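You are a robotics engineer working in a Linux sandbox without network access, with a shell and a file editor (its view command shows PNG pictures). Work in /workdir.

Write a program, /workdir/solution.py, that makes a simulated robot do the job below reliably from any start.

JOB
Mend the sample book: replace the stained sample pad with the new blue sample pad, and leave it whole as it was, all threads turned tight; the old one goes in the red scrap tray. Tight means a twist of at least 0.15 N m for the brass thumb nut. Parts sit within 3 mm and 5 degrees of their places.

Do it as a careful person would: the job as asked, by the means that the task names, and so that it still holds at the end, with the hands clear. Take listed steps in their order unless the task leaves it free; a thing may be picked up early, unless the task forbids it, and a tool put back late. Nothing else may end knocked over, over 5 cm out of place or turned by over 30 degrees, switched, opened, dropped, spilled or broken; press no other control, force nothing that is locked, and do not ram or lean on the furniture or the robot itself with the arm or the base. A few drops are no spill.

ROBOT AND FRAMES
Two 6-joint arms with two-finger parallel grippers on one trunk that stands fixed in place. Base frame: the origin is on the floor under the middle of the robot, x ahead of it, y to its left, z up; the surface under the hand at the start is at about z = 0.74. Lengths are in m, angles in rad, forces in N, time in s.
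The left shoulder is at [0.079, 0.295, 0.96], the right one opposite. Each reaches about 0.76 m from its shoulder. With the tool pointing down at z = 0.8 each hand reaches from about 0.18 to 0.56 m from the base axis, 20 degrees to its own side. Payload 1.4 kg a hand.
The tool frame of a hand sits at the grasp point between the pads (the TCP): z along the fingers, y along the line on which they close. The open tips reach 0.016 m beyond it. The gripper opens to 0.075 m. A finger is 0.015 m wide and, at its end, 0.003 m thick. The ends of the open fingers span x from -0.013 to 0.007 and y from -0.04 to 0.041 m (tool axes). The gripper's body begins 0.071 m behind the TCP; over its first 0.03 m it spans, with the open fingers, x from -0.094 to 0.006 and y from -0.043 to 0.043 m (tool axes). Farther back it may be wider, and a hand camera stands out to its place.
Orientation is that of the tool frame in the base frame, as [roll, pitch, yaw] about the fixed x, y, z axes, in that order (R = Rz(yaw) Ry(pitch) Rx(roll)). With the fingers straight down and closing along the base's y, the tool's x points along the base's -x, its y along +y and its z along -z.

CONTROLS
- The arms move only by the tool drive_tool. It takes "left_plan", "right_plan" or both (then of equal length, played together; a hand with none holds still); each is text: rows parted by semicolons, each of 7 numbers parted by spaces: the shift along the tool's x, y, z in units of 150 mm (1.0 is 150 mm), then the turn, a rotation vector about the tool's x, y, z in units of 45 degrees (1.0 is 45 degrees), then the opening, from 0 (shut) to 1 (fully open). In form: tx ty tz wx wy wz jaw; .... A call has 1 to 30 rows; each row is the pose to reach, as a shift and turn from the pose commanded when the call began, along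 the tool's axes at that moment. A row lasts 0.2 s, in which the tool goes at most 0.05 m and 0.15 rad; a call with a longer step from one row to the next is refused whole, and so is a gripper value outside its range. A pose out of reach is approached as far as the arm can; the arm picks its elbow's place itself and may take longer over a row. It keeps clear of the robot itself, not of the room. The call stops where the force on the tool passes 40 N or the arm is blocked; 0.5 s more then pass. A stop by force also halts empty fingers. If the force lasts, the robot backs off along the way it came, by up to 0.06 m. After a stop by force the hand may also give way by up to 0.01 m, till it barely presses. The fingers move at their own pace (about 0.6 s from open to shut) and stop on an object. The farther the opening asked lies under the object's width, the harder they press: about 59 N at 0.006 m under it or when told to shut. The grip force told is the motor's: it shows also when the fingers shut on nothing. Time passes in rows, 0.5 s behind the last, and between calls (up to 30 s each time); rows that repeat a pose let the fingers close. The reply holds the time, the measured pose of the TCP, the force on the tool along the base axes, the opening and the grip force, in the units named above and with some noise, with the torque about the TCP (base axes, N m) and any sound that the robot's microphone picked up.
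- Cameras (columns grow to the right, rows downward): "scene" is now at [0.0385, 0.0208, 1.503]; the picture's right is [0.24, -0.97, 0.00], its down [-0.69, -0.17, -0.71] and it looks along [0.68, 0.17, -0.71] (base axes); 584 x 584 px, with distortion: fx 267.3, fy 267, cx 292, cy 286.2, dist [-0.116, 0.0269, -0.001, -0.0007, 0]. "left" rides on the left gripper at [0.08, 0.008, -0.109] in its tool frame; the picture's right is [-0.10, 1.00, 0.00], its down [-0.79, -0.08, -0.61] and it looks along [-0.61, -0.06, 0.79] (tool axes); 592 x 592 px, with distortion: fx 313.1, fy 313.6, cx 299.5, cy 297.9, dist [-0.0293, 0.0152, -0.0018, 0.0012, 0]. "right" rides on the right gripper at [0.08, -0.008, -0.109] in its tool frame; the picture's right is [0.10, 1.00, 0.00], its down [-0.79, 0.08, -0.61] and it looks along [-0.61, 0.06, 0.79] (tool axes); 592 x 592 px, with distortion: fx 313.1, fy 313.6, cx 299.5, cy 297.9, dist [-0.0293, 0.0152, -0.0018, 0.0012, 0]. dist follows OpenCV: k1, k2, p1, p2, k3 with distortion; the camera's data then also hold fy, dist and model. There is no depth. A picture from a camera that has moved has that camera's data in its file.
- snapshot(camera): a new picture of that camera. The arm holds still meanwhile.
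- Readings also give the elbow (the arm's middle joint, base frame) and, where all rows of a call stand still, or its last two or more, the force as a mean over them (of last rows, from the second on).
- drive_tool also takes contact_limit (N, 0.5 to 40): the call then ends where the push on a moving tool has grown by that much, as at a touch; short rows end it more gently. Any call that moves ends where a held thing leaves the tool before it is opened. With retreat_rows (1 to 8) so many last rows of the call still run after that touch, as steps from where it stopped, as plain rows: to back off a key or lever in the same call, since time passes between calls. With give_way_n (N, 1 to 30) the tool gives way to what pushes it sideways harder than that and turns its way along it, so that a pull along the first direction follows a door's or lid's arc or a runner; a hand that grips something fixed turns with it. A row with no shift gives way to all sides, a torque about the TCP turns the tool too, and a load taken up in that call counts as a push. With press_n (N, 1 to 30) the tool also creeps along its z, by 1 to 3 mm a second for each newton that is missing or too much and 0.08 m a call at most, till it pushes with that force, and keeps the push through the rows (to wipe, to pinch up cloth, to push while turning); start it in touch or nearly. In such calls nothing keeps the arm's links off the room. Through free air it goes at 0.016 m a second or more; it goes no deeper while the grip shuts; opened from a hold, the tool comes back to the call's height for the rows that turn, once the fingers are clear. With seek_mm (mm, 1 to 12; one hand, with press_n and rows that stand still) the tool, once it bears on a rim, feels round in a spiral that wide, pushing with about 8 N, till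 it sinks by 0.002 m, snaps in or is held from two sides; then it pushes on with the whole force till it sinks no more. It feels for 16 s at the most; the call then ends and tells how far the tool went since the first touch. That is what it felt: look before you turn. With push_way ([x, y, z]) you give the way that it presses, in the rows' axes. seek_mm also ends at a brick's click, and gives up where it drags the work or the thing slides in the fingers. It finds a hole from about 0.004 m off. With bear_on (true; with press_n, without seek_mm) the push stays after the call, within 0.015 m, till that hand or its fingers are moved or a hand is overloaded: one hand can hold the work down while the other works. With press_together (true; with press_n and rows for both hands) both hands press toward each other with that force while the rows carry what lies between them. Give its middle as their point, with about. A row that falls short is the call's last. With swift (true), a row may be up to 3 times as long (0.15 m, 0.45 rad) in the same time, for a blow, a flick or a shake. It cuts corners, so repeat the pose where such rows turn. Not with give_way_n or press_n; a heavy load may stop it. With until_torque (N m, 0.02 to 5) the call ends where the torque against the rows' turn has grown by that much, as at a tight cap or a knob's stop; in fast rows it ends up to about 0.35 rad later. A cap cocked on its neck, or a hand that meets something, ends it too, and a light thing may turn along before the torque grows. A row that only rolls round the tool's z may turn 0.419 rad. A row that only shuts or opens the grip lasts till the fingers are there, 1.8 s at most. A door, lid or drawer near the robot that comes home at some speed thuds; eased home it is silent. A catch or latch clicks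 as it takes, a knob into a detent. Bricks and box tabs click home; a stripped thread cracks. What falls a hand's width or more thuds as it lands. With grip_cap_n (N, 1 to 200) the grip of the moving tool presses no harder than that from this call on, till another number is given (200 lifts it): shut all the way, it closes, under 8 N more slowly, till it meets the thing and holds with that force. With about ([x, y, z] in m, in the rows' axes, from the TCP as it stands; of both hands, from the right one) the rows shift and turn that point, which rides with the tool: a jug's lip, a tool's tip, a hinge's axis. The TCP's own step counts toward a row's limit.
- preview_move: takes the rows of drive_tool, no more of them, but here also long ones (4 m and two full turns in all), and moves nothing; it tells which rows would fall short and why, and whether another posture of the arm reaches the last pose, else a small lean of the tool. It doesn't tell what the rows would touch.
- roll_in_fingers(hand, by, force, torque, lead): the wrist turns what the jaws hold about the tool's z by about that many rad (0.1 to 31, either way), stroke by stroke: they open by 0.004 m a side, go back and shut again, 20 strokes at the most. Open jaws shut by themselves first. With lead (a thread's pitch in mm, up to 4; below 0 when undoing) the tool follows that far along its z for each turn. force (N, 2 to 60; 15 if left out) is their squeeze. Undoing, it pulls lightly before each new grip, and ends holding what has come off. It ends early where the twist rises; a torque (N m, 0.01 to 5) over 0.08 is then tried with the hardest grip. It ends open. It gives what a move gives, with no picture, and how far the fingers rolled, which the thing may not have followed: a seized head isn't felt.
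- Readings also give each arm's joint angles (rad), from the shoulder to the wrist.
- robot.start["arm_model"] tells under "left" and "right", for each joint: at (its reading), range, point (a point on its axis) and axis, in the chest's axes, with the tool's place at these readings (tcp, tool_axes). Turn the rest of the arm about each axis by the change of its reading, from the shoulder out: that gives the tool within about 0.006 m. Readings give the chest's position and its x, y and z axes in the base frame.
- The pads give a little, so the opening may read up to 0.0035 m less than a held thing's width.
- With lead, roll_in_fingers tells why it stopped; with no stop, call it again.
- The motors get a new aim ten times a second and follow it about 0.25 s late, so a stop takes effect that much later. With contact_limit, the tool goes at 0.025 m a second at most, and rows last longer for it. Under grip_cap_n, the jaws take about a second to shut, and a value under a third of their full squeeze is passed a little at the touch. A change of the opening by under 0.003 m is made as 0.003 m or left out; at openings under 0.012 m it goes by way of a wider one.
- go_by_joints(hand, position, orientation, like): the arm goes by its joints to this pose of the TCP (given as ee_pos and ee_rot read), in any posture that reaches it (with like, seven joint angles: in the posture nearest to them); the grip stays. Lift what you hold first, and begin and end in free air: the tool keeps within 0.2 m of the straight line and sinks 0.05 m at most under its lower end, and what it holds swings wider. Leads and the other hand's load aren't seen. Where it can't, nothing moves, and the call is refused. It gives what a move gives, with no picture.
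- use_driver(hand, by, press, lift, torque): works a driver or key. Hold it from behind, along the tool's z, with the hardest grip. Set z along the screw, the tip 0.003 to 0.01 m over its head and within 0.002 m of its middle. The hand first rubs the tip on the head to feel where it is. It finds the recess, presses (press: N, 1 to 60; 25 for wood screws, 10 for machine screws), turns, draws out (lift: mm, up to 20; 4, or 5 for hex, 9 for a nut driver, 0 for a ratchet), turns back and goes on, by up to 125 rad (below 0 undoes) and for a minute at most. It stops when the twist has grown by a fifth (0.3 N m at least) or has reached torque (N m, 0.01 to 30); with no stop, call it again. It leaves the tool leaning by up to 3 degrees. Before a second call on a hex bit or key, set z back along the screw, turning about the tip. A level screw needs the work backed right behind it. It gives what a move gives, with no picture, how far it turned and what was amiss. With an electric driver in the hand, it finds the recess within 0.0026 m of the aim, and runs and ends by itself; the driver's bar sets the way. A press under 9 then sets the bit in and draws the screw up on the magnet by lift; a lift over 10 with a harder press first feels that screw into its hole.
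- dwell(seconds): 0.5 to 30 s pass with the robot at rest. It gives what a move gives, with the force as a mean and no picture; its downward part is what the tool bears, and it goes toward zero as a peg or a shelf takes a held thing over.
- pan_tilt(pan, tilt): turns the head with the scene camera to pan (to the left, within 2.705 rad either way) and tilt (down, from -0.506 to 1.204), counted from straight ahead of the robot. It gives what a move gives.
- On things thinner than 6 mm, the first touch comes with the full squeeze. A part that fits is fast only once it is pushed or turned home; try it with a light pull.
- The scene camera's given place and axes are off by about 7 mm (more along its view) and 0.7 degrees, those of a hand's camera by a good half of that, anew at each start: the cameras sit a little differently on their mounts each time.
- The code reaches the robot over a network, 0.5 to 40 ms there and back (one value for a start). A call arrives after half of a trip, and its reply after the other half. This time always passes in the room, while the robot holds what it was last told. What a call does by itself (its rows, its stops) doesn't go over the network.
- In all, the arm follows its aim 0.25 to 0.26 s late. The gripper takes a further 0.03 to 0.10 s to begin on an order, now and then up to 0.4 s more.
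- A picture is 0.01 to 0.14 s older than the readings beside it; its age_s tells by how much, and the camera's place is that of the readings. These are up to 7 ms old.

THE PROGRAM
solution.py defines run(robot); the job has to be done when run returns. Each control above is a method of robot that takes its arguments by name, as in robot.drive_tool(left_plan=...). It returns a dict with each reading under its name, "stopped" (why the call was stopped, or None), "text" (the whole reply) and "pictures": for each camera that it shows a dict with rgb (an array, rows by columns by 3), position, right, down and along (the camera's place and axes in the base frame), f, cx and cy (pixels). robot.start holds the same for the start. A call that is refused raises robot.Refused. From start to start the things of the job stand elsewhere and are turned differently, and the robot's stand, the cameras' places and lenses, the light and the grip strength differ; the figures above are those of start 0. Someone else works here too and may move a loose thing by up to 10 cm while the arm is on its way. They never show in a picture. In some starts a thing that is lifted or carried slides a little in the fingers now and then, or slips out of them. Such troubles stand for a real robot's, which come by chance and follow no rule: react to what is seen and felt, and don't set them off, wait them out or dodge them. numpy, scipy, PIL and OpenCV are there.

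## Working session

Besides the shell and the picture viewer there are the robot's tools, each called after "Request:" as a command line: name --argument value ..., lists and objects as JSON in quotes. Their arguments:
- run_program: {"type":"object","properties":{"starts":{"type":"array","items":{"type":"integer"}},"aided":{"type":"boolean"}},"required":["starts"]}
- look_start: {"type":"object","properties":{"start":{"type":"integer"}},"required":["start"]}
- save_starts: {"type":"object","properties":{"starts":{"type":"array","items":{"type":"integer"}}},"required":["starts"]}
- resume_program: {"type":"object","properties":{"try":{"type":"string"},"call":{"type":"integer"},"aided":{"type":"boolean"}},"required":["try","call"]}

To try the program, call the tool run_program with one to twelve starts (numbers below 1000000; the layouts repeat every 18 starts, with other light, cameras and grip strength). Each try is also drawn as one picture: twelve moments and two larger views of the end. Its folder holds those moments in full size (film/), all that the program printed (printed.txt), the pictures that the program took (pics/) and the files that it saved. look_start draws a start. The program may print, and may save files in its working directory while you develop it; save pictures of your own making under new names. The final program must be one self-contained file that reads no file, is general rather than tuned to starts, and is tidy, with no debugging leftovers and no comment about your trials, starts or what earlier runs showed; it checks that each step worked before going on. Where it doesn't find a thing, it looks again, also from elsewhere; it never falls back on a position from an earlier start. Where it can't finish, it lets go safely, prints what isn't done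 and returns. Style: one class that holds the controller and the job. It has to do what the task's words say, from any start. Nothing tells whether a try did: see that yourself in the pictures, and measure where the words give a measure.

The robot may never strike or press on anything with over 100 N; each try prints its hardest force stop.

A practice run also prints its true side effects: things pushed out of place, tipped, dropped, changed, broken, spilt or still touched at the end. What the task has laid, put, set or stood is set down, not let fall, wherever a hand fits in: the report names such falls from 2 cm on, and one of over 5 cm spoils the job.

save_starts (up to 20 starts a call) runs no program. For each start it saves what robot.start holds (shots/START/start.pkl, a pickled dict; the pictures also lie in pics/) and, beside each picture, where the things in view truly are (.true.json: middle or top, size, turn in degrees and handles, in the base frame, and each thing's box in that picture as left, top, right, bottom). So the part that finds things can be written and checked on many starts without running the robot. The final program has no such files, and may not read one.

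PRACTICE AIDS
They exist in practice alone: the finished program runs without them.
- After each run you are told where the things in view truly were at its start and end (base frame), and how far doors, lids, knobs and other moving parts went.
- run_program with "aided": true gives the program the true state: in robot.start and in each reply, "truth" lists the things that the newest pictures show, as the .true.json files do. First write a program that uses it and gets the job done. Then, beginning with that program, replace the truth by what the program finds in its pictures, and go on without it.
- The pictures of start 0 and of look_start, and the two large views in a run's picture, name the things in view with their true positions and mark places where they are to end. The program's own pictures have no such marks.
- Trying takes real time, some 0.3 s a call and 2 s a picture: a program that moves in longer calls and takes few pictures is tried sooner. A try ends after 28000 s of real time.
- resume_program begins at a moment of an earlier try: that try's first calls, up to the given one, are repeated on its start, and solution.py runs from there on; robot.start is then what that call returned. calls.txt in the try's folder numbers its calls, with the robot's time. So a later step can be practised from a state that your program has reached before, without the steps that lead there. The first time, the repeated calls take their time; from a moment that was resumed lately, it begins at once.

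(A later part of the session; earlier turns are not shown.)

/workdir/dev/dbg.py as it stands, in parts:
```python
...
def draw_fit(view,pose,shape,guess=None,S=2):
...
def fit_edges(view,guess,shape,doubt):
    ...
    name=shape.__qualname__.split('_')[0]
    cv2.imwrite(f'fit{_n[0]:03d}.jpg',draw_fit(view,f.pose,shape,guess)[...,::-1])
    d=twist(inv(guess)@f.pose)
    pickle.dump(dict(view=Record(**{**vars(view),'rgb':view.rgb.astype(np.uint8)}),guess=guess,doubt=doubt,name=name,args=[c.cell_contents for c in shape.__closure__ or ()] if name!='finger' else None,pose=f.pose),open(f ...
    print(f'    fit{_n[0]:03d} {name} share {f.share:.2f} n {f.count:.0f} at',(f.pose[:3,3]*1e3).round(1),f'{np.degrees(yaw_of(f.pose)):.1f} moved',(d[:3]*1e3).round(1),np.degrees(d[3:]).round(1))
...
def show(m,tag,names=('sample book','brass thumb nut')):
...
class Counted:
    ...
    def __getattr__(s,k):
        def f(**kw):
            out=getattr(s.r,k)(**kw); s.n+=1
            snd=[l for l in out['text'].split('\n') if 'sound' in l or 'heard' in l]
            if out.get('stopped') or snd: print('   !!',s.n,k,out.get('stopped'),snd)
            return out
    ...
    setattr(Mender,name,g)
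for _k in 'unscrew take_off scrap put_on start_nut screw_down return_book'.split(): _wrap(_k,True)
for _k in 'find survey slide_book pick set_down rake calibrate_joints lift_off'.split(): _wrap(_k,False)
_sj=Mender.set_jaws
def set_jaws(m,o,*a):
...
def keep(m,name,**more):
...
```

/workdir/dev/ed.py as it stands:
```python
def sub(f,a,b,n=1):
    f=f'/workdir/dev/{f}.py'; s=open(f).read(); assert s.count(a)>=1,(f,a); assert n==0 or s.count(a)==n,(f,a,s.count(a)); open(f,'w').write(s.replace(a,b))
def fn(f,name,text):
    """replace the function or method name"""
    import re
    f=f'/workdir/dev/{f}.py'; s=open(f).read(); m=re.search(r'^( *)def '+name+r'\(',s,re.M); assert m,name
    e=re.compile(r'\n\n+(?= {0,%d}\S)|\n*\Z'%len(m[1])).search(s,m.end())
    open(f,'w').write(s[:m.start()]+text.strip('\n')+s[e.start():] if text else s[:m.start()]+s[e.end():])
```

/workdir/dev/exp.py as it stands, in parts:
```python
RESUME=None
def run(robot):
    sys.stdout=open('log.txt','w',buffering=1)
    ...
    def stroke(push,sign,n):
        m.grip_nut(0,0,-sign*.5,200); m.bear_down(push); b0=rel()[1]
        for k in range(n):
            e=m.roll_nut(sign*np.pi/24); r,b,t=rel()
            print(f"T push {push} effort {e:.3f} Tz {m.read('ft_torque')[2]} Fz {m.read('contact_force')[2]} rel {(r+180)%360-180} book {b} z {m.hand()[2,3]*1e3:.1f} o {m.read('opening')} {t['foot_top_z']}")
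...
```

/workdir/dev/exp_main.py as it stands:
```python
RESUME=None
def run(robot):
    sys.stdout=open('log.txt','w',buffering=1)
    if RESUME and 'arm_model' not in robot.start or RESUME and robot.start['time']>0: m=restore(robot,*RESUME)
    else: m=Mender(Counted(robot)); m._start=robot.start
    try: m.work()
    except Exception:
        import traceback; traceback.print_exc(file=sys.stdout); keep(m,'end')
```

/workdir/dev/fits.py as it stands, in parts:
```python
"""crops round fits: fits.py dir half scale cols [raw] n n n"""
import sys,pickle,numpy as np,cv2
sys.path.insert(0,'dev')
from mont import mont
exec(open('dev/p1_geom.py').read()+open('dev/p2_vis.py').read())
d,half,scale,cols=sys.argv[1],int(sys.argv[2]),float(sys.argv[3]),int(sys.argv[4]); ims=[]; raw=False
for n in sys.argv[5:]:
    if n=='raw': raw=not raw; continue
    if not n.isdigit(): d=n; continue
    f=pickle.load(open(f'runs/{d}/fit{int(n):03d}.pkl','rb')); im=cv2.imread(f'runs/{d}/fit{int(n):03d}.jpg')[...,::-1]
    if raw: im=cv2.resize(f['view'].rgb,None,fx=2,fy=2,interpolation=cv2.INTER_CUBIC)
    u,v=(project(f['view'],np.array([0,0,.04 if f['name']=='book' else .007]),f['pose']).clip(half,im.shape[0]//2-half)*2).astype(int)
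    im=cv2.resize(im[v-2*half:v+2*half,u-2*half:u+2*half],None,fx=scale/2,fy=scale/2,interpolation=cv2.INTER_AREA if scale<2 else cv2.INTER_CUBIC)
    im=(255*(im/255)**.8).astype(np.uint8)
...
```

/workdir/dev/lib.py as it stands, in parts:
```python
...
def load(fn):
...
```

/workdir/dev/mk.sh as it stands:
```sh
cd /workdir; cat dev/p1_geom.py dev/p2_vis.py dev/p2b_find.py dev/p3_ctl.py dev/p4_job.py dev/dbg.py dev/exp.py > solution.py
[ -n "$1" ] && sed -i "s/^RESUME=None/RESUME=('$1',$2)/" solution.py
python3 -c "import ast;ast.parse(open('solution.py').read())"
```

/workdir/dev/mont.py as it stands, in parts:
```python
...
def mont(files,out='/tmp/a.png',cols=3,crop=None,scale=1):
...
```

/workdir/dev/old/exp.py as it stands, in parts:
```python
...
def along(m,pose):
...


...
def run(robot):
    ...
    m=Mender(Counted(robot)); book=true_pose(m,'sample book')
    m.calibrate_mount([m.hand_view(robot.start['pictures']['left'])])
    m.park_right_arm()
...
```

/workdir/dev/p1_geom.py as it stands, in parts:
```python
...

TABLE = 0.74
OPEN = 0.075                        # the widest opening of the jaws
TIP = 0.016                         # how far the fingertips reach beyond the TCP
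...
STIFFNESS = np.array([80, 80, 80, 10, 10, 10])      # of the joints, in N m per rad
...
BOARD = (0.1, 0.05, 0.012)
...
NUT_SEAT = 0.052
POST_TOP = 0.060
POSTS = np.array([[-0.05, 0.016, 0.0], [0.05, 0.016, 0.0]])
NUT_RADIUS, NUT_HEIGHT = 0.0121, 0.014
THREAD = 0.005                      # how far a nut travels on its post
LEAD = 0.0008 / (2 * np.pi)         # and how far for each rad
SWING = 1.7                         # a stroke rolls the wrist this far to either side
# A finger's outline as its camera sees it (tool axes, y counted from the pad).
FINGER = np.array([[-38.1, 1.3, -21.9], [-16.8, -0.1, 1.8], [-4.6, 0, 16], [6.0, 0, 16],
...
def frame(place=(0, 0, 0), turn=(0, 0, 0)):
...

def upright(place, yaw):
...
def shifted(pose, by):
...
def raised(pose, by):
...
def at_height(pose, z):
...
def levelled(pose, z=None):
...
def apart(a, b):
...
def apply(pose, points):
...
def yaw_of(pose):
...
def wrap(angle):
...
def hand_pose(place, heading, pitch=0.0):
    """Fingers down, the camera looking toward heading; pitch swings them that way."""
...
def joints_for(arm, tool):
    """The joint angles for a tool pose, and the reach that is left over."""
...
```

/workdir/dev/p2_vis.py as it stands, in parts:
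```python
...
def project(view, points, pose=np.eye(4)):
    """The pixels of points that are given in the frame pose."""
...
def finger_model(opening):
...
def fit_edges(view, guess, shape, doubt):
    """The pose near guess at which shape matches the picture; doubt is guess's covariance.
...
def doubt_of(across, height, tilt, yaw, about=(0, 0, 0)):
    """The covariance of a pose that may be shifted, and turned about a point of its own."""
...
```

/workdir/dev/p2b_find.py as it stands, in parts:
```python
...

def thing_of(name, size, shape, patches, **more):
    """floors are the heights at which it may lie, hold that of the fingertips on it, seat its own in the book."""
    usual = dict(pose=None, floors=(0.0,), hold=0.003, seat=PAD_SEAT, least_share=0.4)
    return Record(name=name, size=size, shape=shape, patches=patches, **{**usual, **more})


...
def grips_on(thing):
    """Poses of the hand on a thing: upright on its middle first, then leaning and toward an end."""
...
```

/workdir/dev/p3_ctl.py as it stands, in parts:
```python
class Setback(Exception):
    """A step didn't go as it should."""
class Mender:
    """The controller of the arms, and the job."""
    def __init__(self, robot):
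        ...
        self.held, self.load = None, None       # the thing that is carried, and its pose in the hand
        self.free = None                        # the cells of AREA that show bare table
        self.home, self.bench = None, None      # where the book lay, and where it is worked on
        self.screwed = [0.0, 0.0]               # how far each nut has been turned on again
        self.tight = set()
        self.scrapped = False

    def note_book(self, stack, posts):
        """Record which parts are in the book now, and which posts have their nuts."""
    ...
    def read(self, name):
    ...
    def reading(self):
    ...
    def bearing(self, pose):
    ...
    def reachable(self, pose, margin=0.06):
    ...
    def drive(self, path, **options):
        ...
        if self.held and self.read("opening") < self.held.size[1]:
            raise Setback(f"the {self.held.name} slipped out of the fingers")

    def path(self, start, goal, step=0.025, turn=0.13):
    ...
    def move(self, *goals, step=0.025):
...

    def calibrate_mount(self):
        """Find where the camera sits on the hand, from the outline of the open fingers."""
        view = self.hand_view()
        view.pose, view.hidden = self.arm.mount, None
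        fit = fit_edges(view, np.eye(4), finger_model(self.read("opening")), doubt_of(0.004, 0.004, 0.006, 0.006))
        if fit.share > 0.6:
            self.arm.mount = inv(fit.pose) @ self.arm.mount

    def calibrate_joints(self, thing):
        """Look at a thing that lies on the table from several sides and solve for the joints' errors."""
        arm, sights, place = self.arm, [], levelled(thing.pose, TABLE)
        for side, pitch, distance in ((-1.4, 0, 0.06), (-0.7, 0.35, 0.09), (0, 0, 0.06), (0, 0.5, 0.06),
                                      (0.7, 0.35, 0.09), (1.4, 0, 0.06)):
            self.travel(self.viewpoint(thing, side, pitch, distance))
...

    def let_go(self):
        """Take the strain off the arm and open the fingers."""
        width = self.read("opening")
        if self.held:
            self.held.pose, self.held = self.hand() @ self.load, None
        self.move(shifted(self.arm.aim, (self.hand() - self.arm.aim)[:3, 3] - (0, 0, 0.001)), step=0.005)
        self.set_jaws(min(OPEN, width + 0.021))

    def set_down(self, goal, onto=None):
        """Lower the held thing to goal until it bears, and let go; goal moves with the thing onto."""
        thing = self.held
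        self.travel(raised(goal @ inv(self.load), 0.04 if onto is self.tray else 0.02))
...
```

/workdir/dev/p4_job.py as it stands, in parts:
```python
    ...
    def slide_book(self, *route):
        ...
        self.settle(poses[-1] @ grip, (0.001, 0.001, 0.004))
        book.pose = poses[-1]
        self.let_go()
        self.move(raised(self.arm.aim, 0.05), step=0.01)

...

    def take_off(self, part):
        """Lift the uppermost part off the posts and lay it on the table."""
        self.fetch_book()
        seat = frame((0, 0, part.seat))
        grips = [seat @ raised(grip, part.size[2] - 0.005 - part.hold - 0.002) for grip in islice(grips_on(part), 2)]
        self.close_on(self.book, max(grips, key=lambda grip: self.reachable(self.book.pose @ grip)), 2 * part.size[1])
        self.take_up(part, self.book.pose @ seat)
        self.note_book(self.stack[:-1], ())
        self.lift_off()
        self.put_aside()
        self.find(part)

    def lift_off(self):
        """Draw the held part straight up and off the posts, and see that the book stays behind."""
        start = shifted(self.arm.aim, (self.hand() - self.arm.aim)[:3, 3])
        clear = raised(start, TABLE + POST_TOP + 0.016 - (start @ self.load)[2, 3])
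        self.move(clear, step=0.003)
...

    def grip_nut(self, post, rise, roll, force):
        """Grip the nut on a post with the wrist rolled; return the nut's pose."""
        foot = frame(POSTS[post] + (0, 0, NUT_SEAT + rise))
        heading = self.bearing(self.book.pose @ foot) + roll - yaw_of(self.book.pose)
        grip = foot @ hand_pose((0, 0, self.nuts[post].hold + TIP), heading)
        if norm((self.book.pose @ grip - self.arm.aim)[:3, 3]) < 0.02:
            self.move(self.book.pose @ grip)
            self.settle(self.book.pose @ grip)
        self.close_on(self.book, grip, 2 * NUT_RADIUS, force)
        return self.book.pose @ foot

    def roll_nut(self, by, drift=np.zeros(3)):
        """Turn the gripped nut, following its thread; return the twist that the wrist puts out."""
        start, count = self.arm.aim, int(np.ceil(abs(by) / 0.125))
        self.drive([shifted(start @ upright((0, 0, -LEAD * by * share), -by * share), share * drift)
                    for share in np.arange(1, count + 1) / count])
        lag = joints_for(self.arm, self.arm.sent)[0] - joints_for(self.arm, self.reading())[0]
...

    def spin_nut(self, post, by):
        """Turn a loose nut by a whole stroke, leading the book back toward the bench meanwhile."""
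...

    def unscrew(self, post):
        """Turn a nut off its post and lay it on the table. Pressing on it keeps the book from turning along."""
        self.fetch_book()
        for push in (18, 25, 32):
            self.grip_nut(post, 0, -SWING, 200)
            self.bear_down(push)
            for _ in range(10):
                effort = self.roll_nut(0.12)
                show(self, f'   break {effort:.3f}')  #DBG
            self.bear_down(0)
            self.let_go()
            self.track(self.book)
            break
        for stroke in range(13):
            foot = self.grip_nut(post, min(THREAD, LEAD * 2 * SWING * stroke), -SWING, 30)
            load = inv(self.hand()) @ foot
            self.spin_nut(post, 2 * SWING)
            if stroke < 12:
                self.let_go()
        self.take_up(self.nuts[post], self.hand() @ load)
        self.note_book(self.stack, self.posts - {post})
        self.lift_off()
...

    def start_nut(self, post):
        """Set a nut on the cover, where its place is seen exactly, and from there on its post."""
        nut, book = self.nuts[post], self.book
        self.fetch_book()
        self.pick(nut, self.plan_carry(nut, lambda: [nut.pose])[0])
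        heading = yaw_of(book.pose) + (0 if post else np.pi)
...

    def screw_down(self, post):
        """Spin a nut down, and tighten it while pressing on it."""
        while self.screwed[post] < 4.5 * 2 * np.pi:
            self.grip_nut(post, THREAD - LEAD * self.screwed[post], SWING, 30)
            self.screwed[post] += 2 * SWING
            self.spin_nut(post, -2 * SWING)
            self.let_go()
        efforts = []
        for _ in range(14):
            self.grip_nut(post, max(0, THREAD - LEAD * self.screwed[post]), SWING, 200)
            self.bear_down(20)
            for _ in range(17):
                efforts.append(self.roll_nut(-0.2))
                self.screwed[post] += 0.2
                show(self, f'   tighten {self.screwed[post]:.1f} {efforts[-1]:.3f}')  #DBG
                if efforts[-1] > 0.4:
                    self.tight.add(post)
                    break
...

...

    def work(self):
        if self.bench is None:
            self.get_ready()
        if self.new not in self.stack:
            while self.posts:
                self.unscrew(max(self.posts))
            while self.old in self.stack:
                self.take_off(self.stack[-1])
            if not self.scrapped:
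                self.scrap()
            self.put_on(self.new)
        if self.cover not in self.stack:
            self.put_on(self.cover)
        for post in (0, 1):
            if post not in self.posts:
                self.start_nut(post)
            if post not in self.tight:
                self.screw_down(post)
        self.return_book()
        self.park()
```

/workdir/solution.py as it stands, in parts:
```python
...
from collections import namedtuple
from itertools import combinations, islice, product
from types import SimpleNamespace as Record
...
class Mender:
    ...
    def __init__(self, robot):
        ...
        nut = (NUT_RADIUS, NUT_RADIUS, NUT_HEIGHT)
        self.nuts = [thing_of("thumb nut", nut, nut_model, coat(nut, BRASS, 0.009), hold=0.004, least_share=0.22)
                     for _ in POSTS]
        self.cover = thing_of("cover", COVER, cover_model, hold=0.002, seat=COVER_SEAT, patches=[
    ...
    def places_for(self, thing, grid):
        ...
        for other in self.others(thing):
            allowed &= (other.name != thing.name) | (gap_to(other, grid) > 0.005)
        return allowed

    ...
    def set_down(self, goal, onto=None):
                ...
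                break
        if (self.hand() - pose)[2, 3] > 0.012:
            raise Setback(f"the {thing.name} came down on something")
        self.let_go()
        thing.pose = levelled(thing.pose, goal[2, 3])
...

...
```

```bash
cd /workdir/dev && cp exp.py exp_torque.py && cp exp_main.py exp.py && python3 - <<'E'
from ed import *
sub('p1_geom',"SWING = 1.7                         # a stroke rolls the wrist this far to either side\n",
"""FLAT = np.pi / 6                    # from one flat of a nut to the next
STROKE = 7 * FLAT                   # the longest roll of the wrist
TIGHT, TIGHT_ENOUGH = 0.32, 0.25    # twists in N m, well over the 0.15 that is asked
""")
fn('p3_ctl','let_go','''
    def let_go(self):
        """Stop bearing down, and open the fingers."""
        if self.held:
            self.held.pose, self.held = self.hand() @ self.load, None
        if self.arm.push:
            self.bear_down(0)
        elif (self.hand() - self.arm.aim)[2, 3] > 0.002:
            self.move(at_height(self.arm.aim, self.hand()[2, 3] - 0.001), step=0.005)
        self.set_jaws(min(OPEN, self.read("opening") + 0.021))
''')
fn('p3_ctl','calibrate_mount','''
    def calibrate_mount(self):
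        """Find where the camera sits on the hand, from the outline of the open fingers."""
        for turn in (0, 0.8, -1.6):
            self.move(self.arm.aim @ upright((0, 0, 0), turn))
            view = self.hand_view()
            view.pose, view.hidden = self.arm.mount, None
            fit = fit_edges(view, np.eye(4), finger_model(self.read("opening")), doubt_of(0.004, 0.005, 0.006, 0.006))
            if fit.share > 0.6:
                self.arm.mount = inv(fit.pose) @ self.arm.mount
                return
        raise Setback(f"the {self.arm.side} camera doesn't see its fingers")
''')
sub('p3_ctl',"""        self.free = None  ""","""        self.astray = None                      # a thing that got out of the hand
        self.free = None  """)
sub('p3_ctl',"""        self.screwed = [0.0, 0.0]               # how far each nut has been turned on again
        self.tight = set()
        self.scrapped = False
""","""        self.screwed = [0.0, 0.0]               # how far the fingers have turned each nut down
        self.scrapped, self.tight = False, False
""")
sub('p4_job',"""        book.pose = poses[-1]
""","""        self.move(shifted(self.arm.aim, 0.7 * (self.hand() - self.arm.aim)[:3, 3]))
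        book.pose = poses[-1]
""")
fn('p4_job','take_off','''
    def take_off(self, part):
        """Lift the uppermost part off the posts and lay it on the table."""
        self.fetch_book()
        seat = frame((0, 0, part.seat))
        self.close_on(self.book, seat @ self.high_grip(part, self.book.pose @ seat), 2 * part.size[1])
        self.note_book(self.stack[:-1], ())
        self.lift_off(part, self.book.pose @ seat)

    def high_grip(self, part, pose):
        """A grip on a part at pose that keeps off what lies under it."""
        for grip in grips_on(part):
            if self.reachable(pose @ grip):
                return raised(grip, part.size[2] - 0.007 - part.hold)
        raise Setback(f"the {part.name} can't be gripped on the book")
''')
fn('p4_job','lift_off','''
    def lift_off(self, part, pose):
        """Draw a gripped part straight up, see that the book stays behind, and lay the part on the table."""
        self.take_up(part, pose)
        start = self.arm.aim
        clear = raised(start, max(0.012, TABLE + POST_TOP + 0.016 - pose[2, 3]))
        self.move(clear, step=0.003)
        if part not in self.nuts:
            self.peek()
        view = self.view_past_load()
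        try:
            self.track(self.book, view)
        except Setback:
            self.move(clear, start, step=0.005)
            self.let_go()
            self.astray = part
            raise
        self.put_aside()
        self.find(part)
''')
fn('p4_job','grip_nut','''
    def grip_nut(self, post, rise, roll, force):
        """Grip the nut on a post with the wrist rolled; return the nut's pose."""
        foot = frame(POSTS[post] + (0, 0, NUT_SEAT + np.clip(rise, 0, THREAD)))
        heading = self.bearing(self.book.pose @ foot) + roll - yaw_of(self.book.pose)
        grip = foot @ hand_pose((0, 0, 0.006 + TIP), heading)
        if norm((self.book.pose @ grip - self.arm.aim)[:3, 3]) < 0.02:
            self.move(self.book.pose @ grip)
            self.settle(self.book.pose @ grip)
        self.close_on(self.book, grip, 2 * NUT_RADIUS, force)
        return self.book.pose @ foot

    def wrist_twist(self):
        """The twist that the wrist puts out, plus an offset, from how far it trails its command."""
        return STIFFNESS[5] * (joints_for(self.arm, self.arm.sent)[0] - joints_for(self.arm, self.reading())[0])[5]
''')
fn('p4_job','roll_nut','''
    def roll_nut(self, post, by, drift=np.zeros(3)):
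        """Turn the gripped nut down, or up if by is negative, following its thread."""
        start, count = self.arm.aim, int(np.ceil(abs(by) / 0.135))
        self.drive([shifted(start @ upright((0, 0, LEAD * by * share), by * share), share * drift)
                    for share in np.arange(1, count + 1) / count])
        self.screwed[post] += by
''')
fn('p4_job','spin_nut','''
    def spin_nut(self, post, by, rise, place):
        """Turn a loose nut by a whole stroke, keeping the book from wandering off its place; return the nut's pose."""
        foot = self.grip_nut(post, rise, by / 2, 30)
        before = self.hand()
        drift = (apply(place, POSTS[post]) - self.arm.aim[:3, 3]) * (1, 1, 0)
        self.roll_nut(post, by, drift.clip(-0.004, 0.004))
        self.book.pose = shifted(self.book.pose, (self.hand() - before)[:3, 3] * (1, 1, 0))
        show(self, f'   spin {self.wrist_twist():.3f}')  #DBG
        return self.hand() @ inv(before) @ foot

    def wrench(self, post, by, push):
        """Turn a seated nut step by step, pressing on it so that the book doesn't turn along.

        It ends early when the nut is tight, the book turns or the fingers slip. Returns the
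        greatest twist that the nut took, and by how much harder to press the next time.
        """
        way = np.sign(by)
        self.grip_nut(post, 0, by / 2 - self.screwed[post] % FLAT, 200)
        self.let_go()
        idle = []
        for back in (0.26, 0.13, 0.065, 0):
            self.roll_nut(post, -way * back if not idle else way * (idle[-1][0] - back))
            idle.append((back, self.wrist_twist()))
        idle = np.mean(idle[1:], 0)[1]
        self.set_jaws(0)
        self.bear_down(push)
        start, yaw, height = self.screwed[post], yaw_of(self.book.pose), self.hand()[2, 3]
        twists, harder = [], 0
        while abs(self.screwed[post] - start) < abs(by) - 0.01 and not harder and way * max(twists + [0]) < TIGHT:
            self.roll_nut(post, way * FLAT / (2 if twists and twists[-1] < 0.1 else 4))
            twists.append(way * (idle - self.wrist_twist()))
            show(self, f'   wrench {self.screwed[post]:.1f} {twists[-1]:.3f} idle {idle:.3f}')  #DBG
            if twists[-1] > 0.15:
                self.track(self.book)
            if self.hand()[2, 3] < height - 0.0025:
                harder = -4
            elif abs(wrap(yaw_of(self.book.pose) - yaw)) > 0.09:
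                harder = 5
        self.roll_nut(post, -way * 0.02)
        self.let_go()
        return max(twists), harder
''')
fn('p4_job','unscrew','''
    def unscrew(self, post):
        """Turn a nut off its post and lay it on the table."""
        self.fetch_book()
        push = 18
        for _ in range(5):
            harder = self.wrench(post, -3 * FLAT, push)[1]
            push += harder
            if not harder:
                break
        else:
            raise Setback("the thumb nut doesn't come loose")
        place = self.book.pose
        for stroke in range(11):
            if stroke:
                self.let_go()
            pose = self.spin_nut(post, -STROKE, LEAD * STROKE * stroke, place)
        self.set_jaws(0)
        self.note_book(self.stack, self.posts - {post})
        self.lift_off(self.nuts[post], pose)
''')
fn('p4_job','screw_down','''
    def screw_down(self, post):
        """Spin a nut down until it is near its seat."""
        place = self.book.pose
        while self.screwed[post] < 8.5 * STROKE:
            self.spin_nut(post, STROKE, THREAD - LEAD * self.screwed[post], place)
            self.let_go()

    def tighten(self, post):
        push = 18
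        for _ in range(14):
            greatest, harder = self.wrench(post, 6 * FLAT, push)
            if greatest > (TIGHT_ENOUGH if harder else TIGHT):
                return
            push = np.clip(push + harder, 10, 28)
        raise Setback("the thumb nut doesn't get tight")
''')
fn('p4_job','work','''
    def work(self):
        """Do what is left of the job."""
        if self.bench is None:
            self.get_ready()
        if self.new not in self.stack:
            while self.posts:
                self.unscrew(max(self.posts))
            while self.old in self.stack:
                self.take_off(self.stack[-1])
            if not self.scrapped:
                self.scrap()
            self.put_on(self.new)
        if self.cover not in self.stack:
            self.put_on(self.cover)
        if not self.tight:
            for post in (0, 1):
                self.fetch_book()
                if post not in self.posts:
                    self.start_nut(post)
                self.screw_down(post)
            for post in (1, 0, 1, 0):       # each nut eases the other as it squeezes the pads
                self.tighten(post)
            self.tight = True
        self.return_book()
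        self.park()

    # ------------------------------------------------------------ setbacks

    def free_hand(self):
        """Lay down or let go of what is in the fingers, rise, and tell the robot exactly where to be."""
        arm = self.arm
        if self.held:
            self.move(at_height(arm.aim, max(arm.aim[2, 3], TABLE + 0.1)), step=0.005)
            self.astray = self.held
            self.put_aside()
        self.let_go()
        self.move(at_height(arm.aim, max(arm.aim[2, 3], TABLE + 0.1)), step=0.01)
        self.park()
        self.state = self.robot.go_by_joints(
            hand=arm.side, position=arm.sent[:3, 3].tolist(), like=self.read("joint angles"),
            orientation=Rotation.from_matrix(arm.sent[:3, :3]).as_euler("xyz").tolist())
        self.set_jaws(OPEN)

    def retrieve(self, thing):
        """Find a thing that got out of the hand, and take it away if it has landed on the book."""
        top = self.stack[-1].seat + self.stack[-1].size[2]
        thing.floors = (0.0, BOARD[2], top) + (() if thing in self.nuts else (POST_TOP,))
        self.find(thing)
        place = inv(self.book.pose) @ thing.pose
        if place[2, 3] > 0.02:
            self.use(self.left)
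            if thing in self.nuts and not self.scrapped and apart(place, frame(POSTS[self.nuts.index(thing)])) < 0.01:
                self.note_book(self.stack, self.posts | {self.nuts.index(thing)})
            else:
                self.close_on(thing, self.high_grip(thing, thing.pose), 2 * thing.size[1])
                self.lift_off(thing, thing.pose)
        self.astray = None

    def mend(self):
        for attempt in range(ATTEMPTS + 1):
            try:
                if attempt:
                    self.free_hand()
                if attempt < ATTEMPTS:
                    if self.astray:
                        self.retrieve(self.astray)
                    self.work()
                    print("The sample book is mended.")
                    return
            except (Setback, self.robot.Refused) as trouble:
                print(f"Setback: {trouble}.")
                import traceback; print('SETBACK', self.robot.n, [f'{f.name}:{f.lineno}' for f in traceback.extract_tb(trouble.__traceback__) if f.name != 'g']); keep(self, f'setback{attempt}')  #DBG
        steps = {"the stained pad isn't in the tray": self.scrapped, "the blue pad isn't in": self.new in self.stack,
                 "the cover isn't on": self.cover in self.stack, "the nuts haven't been tightened": self.tight}
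        print("Not done:", "; ".join(step for step, done in steps.items() if not done) or "the book isn't put back")
''')
sub('p4_job',"""        nut, book = self.nuts[post], self.book
        self.fetch_book()
""","""        nut, book = self.nuts[post], self.book
""")
sub('p3_ctl',"""            raise Setback(f"the {self.held.name} slipped out of the fingers")
""","""            self.astray, self.held = self.held, None
            self.astray.pose = levelled(self.hand() @ self.load, TABLE)
            raise Setback(f"the {self.astray.name} slipped out of the fingers")
""")
sub('p1_geom',"TABLE = 0.74\n","ATTEMPTS = 14\nTABLE = 0.74\n")
sub('p2b_find','''def thing_of(name, size, shape, patches, **more):
    """floors are the heights at which it may lie, hold that of the fingertips on it, seat its own in the book."""
    usual = dict(pose=None,''','''def thing_of(name, size, shape, patches, **more):
    """floors are the heights at which it may lie, hold that of the fingertips on it, seat its own in the book."""
    usual = dict(pose=None,''')
sub('p2b_find',"return Record(name=name,","return Record(identity=object(), name=name,")
sub('dbg',"'unscrew take_off scrap put_on start_nut screw_down return_book'","'unscrew take_off scrap put_on start_nut screw_down tighten return_book'")
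sub('dbg',"'find survey slide_book","'free_hand retrieve find survey slide_book")
sub('exp',"try: m.work()","try: m.mend()")
sub('exp',"RESUME=None","RESUME=None\nATTEMPTS=5")
E
cd ..; python3 - <<'E'
from types import SimpleNamespace as R
import numpy as np
a=R(identity=object(),name='a',pose=np.eye(4)); b=R(identity=object(),name='a',pose=np.eye(4)); print(a in [b], [a,b].index(b))
E
```

```text
False 1
```

```bash
cd /workdir/dev && python3 - <<'E'
from ed import *
sub('p2b_find',"return Record(identity=object(), name=name,","return Record(name=name,")
sub('p3_ctl','''thing_of("thumb nut", nut, nut_model, coat(nut, BRASS, 0.009), hold=0.004, least_share=0.22)
                     for _ in POSTS]''','''thing_of(name, nut, nut_model, coat(nut, BRASS, 0.009), hold=0.004, least_share=0.22)
                     for name in ("first nut", "second nut")]''')
sub('p3_ctl',"(other.name != thing.name)","(other.shape is not thing.shape)")
fn('p3_ctl','close_on','''
    def reach_for(self, thing, grip, width):
        """Come down on a thing, correcting by sight, until it is between the fingers."""
        above = raised(thing.pose @ grip, 0.03)
        if apart(self.arm.aim, above) > 0.012 or abs(wrap(heading_of(self.arm.aim) - heading_of(above))) > 0.3:
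            self.travel(above)
        self.arm.jaw = min(OPEN, width + 0.021)
        for _ in range(3):
            self.track(thing)
            goal = thing.pose @ grip
            if norm((goal - self.hand())[:3, 3]) < 0.002:
                break
            if (self.hand() - goal)[2, 3] > 0.012:
                self.move(at_height(goal, self.arm.aim[2, 3]), goal, step=0.008)
            self.settle(goal)
        if (self.hand() - goal)[2, 3] > 0.005:
            raise Setback(f"the fingers didn't get down to the {thing.name}")

    def shut_on(self, width, force=200):
        self.set_jaws(0, force)
        if abs(self.read("opening") - width + 0.001) > 0.004:
            raise Setback("the fingers didn't get a proper grip")

    def close_on(self, thing, grip, width, force=200):
        self.reach_for(thing, grip, width)
        self.shut_on(width, force)
''')
sub('p3_ctl','''        if (self.hand() - pose)[2, 3] > 0.012:
            raise Setback(f"the {thing.name} came down on something")
''','')
fn('p4_job','grip_nut','''
    def reach_for_nut(self, post, rise, roll):
        """Bring the fingers round the nut on a post with the wrist rolled; return the nut's pose."""
        foot = frame(POSTS[post] + (0, 0, NUT_SEAT + np.clip(rise, 0, THREAD)))
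        heading = self.bearing(self.book.pose @ foot) + roll - yaw_of(self.book.pose)
        grip = foot @ hand_pose((0, 0, 0.006 + TIP), heading)
        if norm((self.book.pose @ grip - self.arm.aim)[:3, 3]) < 0.02:
            self.move(self.book.pose @ grip)
            self.settle(self.book.pose @ grip)
        self.reach_for(self.book, grip, 2 * NUT_RADIUS)
        return self.book.pose @ foot
''')
sub('p4_job',"""        foot = self.grip_nut(post, rise, by / 2, 30)
""","""        foot = self.reach_for_nut(post, rise, by / 2)
        self.shut_on(2 * NUT_RADIUS, 30)
""")
sub('p4_job',"""        self.grip_nut(post, 0, by / 2 - self.screwed[post] % FLAT, 200)
        self.let_go()
        idle = []
        for back in (0.26, 0.13, 0.065, 0):
            self.roll_nut(post, -way * back if not idle else way * (idle[-1][0] - back))
            idle.append((back, self.wrist_twist()))
        idle = np.mean(idle[1:], 0)[1]
        self.set_jaws(0)
""","""        self.reach_for_nut(post, 0, by / 2 - self.screwed[post] % FLAT)
        self.roll_nut(post, -way * 0.27)
        idle = np.mean([self.roll_nut(post, way * 0.09) for _ in range(3)])
        self.shut_on(2 * NUT_RADIUS)
""")
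sub('p4_job',"""            self.roll_nut(post, way * FLAT / (2 if twists and twists[-1] < 0.1 else 4))
            twists.append(way * (idle - self.wrist_twist()))
""","""            twists.append(self.roll_nut(post, way * FLAT / (2 if twists and twists[-1] < 0.1 else 4)) - idle)
""")
fn('p4_job','wrist_twist','')
fn('p4_job','roll_nut','''
    def roll_nut(self, post, by, drift=np.zeros(3)):
        """Roll the hand down a nut's thread, or up if by is negative.

        Returns the wrist's effort, friction included, from how far it trails its command.
        """
        arm, start, count = self.arm, self.arm.aim, int(np.ceil(abs(by) / 0.135))
        self.drive([shifted(start @ upright((0, 0, LEAD * by * share), by * share), share * drift)
                    for share in np.arange(1, count + 1) / count])
        self.screwed[post] += by
        return np.sign(by) * STIFFNESS[5] * (joints_for(arm, self.reading())[0] - joints_for(arm, arm.sent)[0])[5]
''')
sub('p4_job',"show(self, f'   spin {self.wrist_twist():.3f}')","show(self, '   spin')")
sub('p4_job',"6 * FLAT, push","5 * FLAT, push")
sub('p4_job',"""        self.state = self.robot.go_by_joints(
            hand=arm.side, position=arm.sent[:3, 3].tolist(), like=self.read("joint angles"),
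            orientation=Rotation.from_matrix(arm.sent[:3, :3]).as_euler("xyz").tolist())
""","""        with suppress(self.robot.Refused):
            self.state = self.robot.go_by_joints(
                hand=arm.side, position=arm.sent[:3, 3].tolist(), like=self.read("joint angles"),
                orientation=Rotation.from_matrix(arm.sent[:3, :3]).as_euler("xyz").tolist())
""")
sub('p1_geom',"from itertools","from contextlib import suppress\nfrom itertools")
E
cd ..; sed -n '/def reach_for_nut/,/def unscrew/p' dev/p4_job.py; sh dev/mk.sh; python3 -m pyflakes solution.py; df -h /workdir | tail -1; du -sh runs/023_start9
```

```text
    def reach_for_nut(self, post, rise, roll):
        """Bring the fingers round the nut on a post with the wrist rolled; return the nut's pose."""
        foot = frame(POSTS[post] + (0, 0, NUT_SEAT + np.clip(rise, 0, THREAD)))
        heading = self.bearing(self.book.pose @ foot) + roll - yaw_of(self.book.pose)
        grip = foot @ hand_pose((0, 0, 0.006 + TIP), heading)
        if norm((self.book.pose @ grip - self.arm.aim)[:3, 3]) < 0.02:
            self.move(self.book.pose @ grip)
            self.settle(self.book.pose @ grip)
        self.reach_for(self.book, grip, 2 * NUT_RADIUS)
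        return self.book.pose @ foot

    def roll_nut(self, post, by, drift=np.zeros(3)):
        """Roll the hand down a nut's thread, or up if by is negative.

        Returns the wrist's effort, friction included, from how far it trails its command.
        """
        arm, start, count = self.arm, self.arm.aim, int(np.ceil(abs(by) / 0.135))
        self.drive([shifted(start @ upright((0, 0, LEAD * by * share), by * share), share * drift)
                    for share in np.arange(1, count + 1) / count])
        self.screwed[post] += by
        return np.sign(by) * STIFFNESS[5] * (joints_for(arm, self.reading())[0] - joints_for(arm, arm.sent)[0])[5]

    def spin_nut(self, post, by, rise, place):
        """Turn a loose nut by a whole stroke, keeping the book from wandering off its place; return the nut's pose."""
        foot = self.reach_for_nut(post, rise, by / 2)
        self.shut_on(2 * NUT_RADIUS, 30)
        before = self.hand()
        drift = (apply(place, POSTS[post]) - self.arm.aim[:3, 3]) * (1, 1, 0)
        self.roll_nut(post, by, drift.clip(-0.004, 0.004))
        self.book.pose = shifted(self.book.pose, (self.hand() - before)[:3, 3] * (1, 1, 0))
        show(self, '   spin')  #DBG
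        return self.hand() @ inv(before) @ foot

    def wrench(self, post, by, push):
        """Turn a seated nut step by step, pressing on it so that the book doesn't turn along.

        It ends early when the nut is tight, the book turns or the fingers slip. Returns the
        greatest twist that the nut took, and by how much harder to press the next time.
        """
        way = np.sign(by)
        self.reach_for_nut(post, 0, by / 2 - self.screwed[post] % FLAT)
        self.roll_nut(post, -way * 0.27)
        idle = np.mean([self.roll_nut(post, way * 0.09) for _ in range(3)])
        self.shut_on(2 * NUT_RADIUS)
        self.bear_down(push)
        start, yaw, height = self.screwed[post], yaw_of(self.book.pose), self.hand()[2, 3]
        twists, harder = [], 0
        while abs(self.screwed[post] - start) < abs(by) - 0.01 and not harder and way * max(twists + [0]) < TIGHT:
            twists.append(self.roll_nut(post, way * FLAT / (2 if twists and twists[-1] < 0.1 else 4)) - idle)
            show(self, f'   wrench {self.screwed[post]:.1f} {twists[-1]:.3f} idle {idle:.3f}')  #DBG
            if twists[-1] > 0.15:
                self.track(self.book)
            if self.hand()[2, 3] < height - 0.0025:
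                harder = -4
            elif abs(wrap(yaw_of(self.book.pose) - yaw)) > 0.09:
                harder = 5
        self.roll_nut(post, -way * 0.02)
        self.let_go()
        return max(twists), harder

    def unscrew(self, post):
/dev/vda        252G  5.7G   76G   7% /
377M	runs/023_start9
python3.13: No module named pyflakes
```

```bash
cd /workdir && ls runs/023_start9/pics | head -8; ls runs/025_start9/pics | head -6; ls runs/023_start9/pics | wc -l; grep -c snapshot runs/023_start9/calls.txt; du -sh runs/023_start9/pics; head -5 runs/023_start9/calls.txt; ls -la runs/023_start9/fit100.*
```

```text
000_left.json
000_left.png
000_right.json
000_right.png
000_scene.json
000_scene.png
002_right.json
002_right.png
1032_left.json
1032_left.png
1066_left.json
1066_left.png
1099_left.json
1099_left.png
280
137
63M	runs/023_start9/pics
1 3.8 s drive_tool
2 3.8 s snapshot
3 7.0 s drive_tool
4 7.1 s snapshot
5 11.1 s drive_tool
-rw-r--r-- 1 agent agent  239910 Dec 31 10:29 runs/023_start9/fit100.jpg
-rw-r--r-- 1 agent agent 1403369 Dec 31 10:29 runs/023_start9/fit100.pkl
```

```bash
cd /workdir/dev && python3 - <<'E'
from ed import *
sub('dbg',"""    cv2.imwrite(f'fit{_n[0]:03d}.jpg',draw_fit(view,f.pose,shape,guess)[...,::-1])
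""","")
sub('dbg',"dict(view=Record(**{**vars(view),'rgb':view.rgb.astype(np.uint8)}),guess=guess,doubt=doubt,name=name,args=[c.cell_contents for c in shape.__closure__ or ()] if name!='finger' else None,",
 "dict(view=Record(**{**vars(view),'rgb':None,'hidden':None if view.hidden is None else cv2.imencode('.png',view.hidden)[1]}),guess=guess,doubt=doubt,name=name,fn=shape.__qualname__.split('.')[0],args=dict(zip(shape.__code__.co_freevars,[c.cell_contents for c in shape.__closure__ or ()])) if name!='finger' else None,")
sub('dbg',"_sj=Mender.set_jaws","""_hv=Mender.hand_view; _pic=[0]
def hand_view(m):
    v=_hv(m); _pic[0]+=1; v.pic=_pic[0]; return v
Mender.hand_view=hand_view
_sj=Mender.set_jaws""")
sub('dbg',"print('   !!',s.n,k,out.get('stopped'),snd)","print('   !!',s.n,k,out.get('stopped'),snd)")
sub('dbg',"if 'sound' in l or 'heard' in l]","if l.strip() and not l.startswith(('time','left_','right_','chest','head pan')) and k!='snapshot']")
open('lib.py','a').write('''
def load_fit(run,n):
    d=pickle.load(open(f'/workdir/runs/{run}/fit{int(n):03d}.pkl','rb')); v=d['view']
    pics=sorted([p for p in glob.glob(f'/workdir/runs/{run}/pics/*.png') if '/000_' not in p],key=lambda p:int(os.path.basename(p).split('_')[0]))
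    v.rgb=cv2.imread(pics[v.pic-1])[...,::-1].astype(np.float32)
    if v.hidden is not None: v.hidden=cv2.imdecode(v.hidden,0)
    d['shape']=finger_model(OPEN) if d['name']=='finger' else globals()[d['fn']](**d['args']) if d['args'] else globals()[d['fn']]
    return d
''')
open('fits.py','w').write('''"""crops round fits: fits.py dir half scale cols [raw] n n n"""
exec(open('/workdir/dev/lib.py').read())
d,half,scale,cols=sys.argv[1],int(sys.argv[2]),float(sys.argv[3]),int(sys.argv[4]); ims=[]; raw=False
for n in sys.argv[5:]:
    if n=='raw': raw=not raw; continue
    if not n.isdigit(): d=n; continue
    f=load_fit(d,n); im=draw_fit(f['view'],None if raw else f['pose'],f['shape'],None if raw else f['guess'])
    u,v=(project(f['view'],np.array([0,0,.04 if f['name']=='book' else .007]),f['pose']).clip(half,im.shape[0]//2-half)*2).astype(int)
    im=cv2.resize(im[v-2*half:v+2*half,u-2*half:u+2*half],None,fx=scale/2,fy=scale/2,interpolation=cv2.INTER_AREA if scale<2 else cv2.INTER_CUBIC)
    im=(255*(im/255)**.8).astype(np.uint8)
    cv2.putText(im,d[4:]+' '+n,(3,14),0,.5,(255,255,0)); ims.append(im)
mont(ims,cols=cols)
''')
E
cd ..; sh dev/mk.sh
```

```text
(no output)
```

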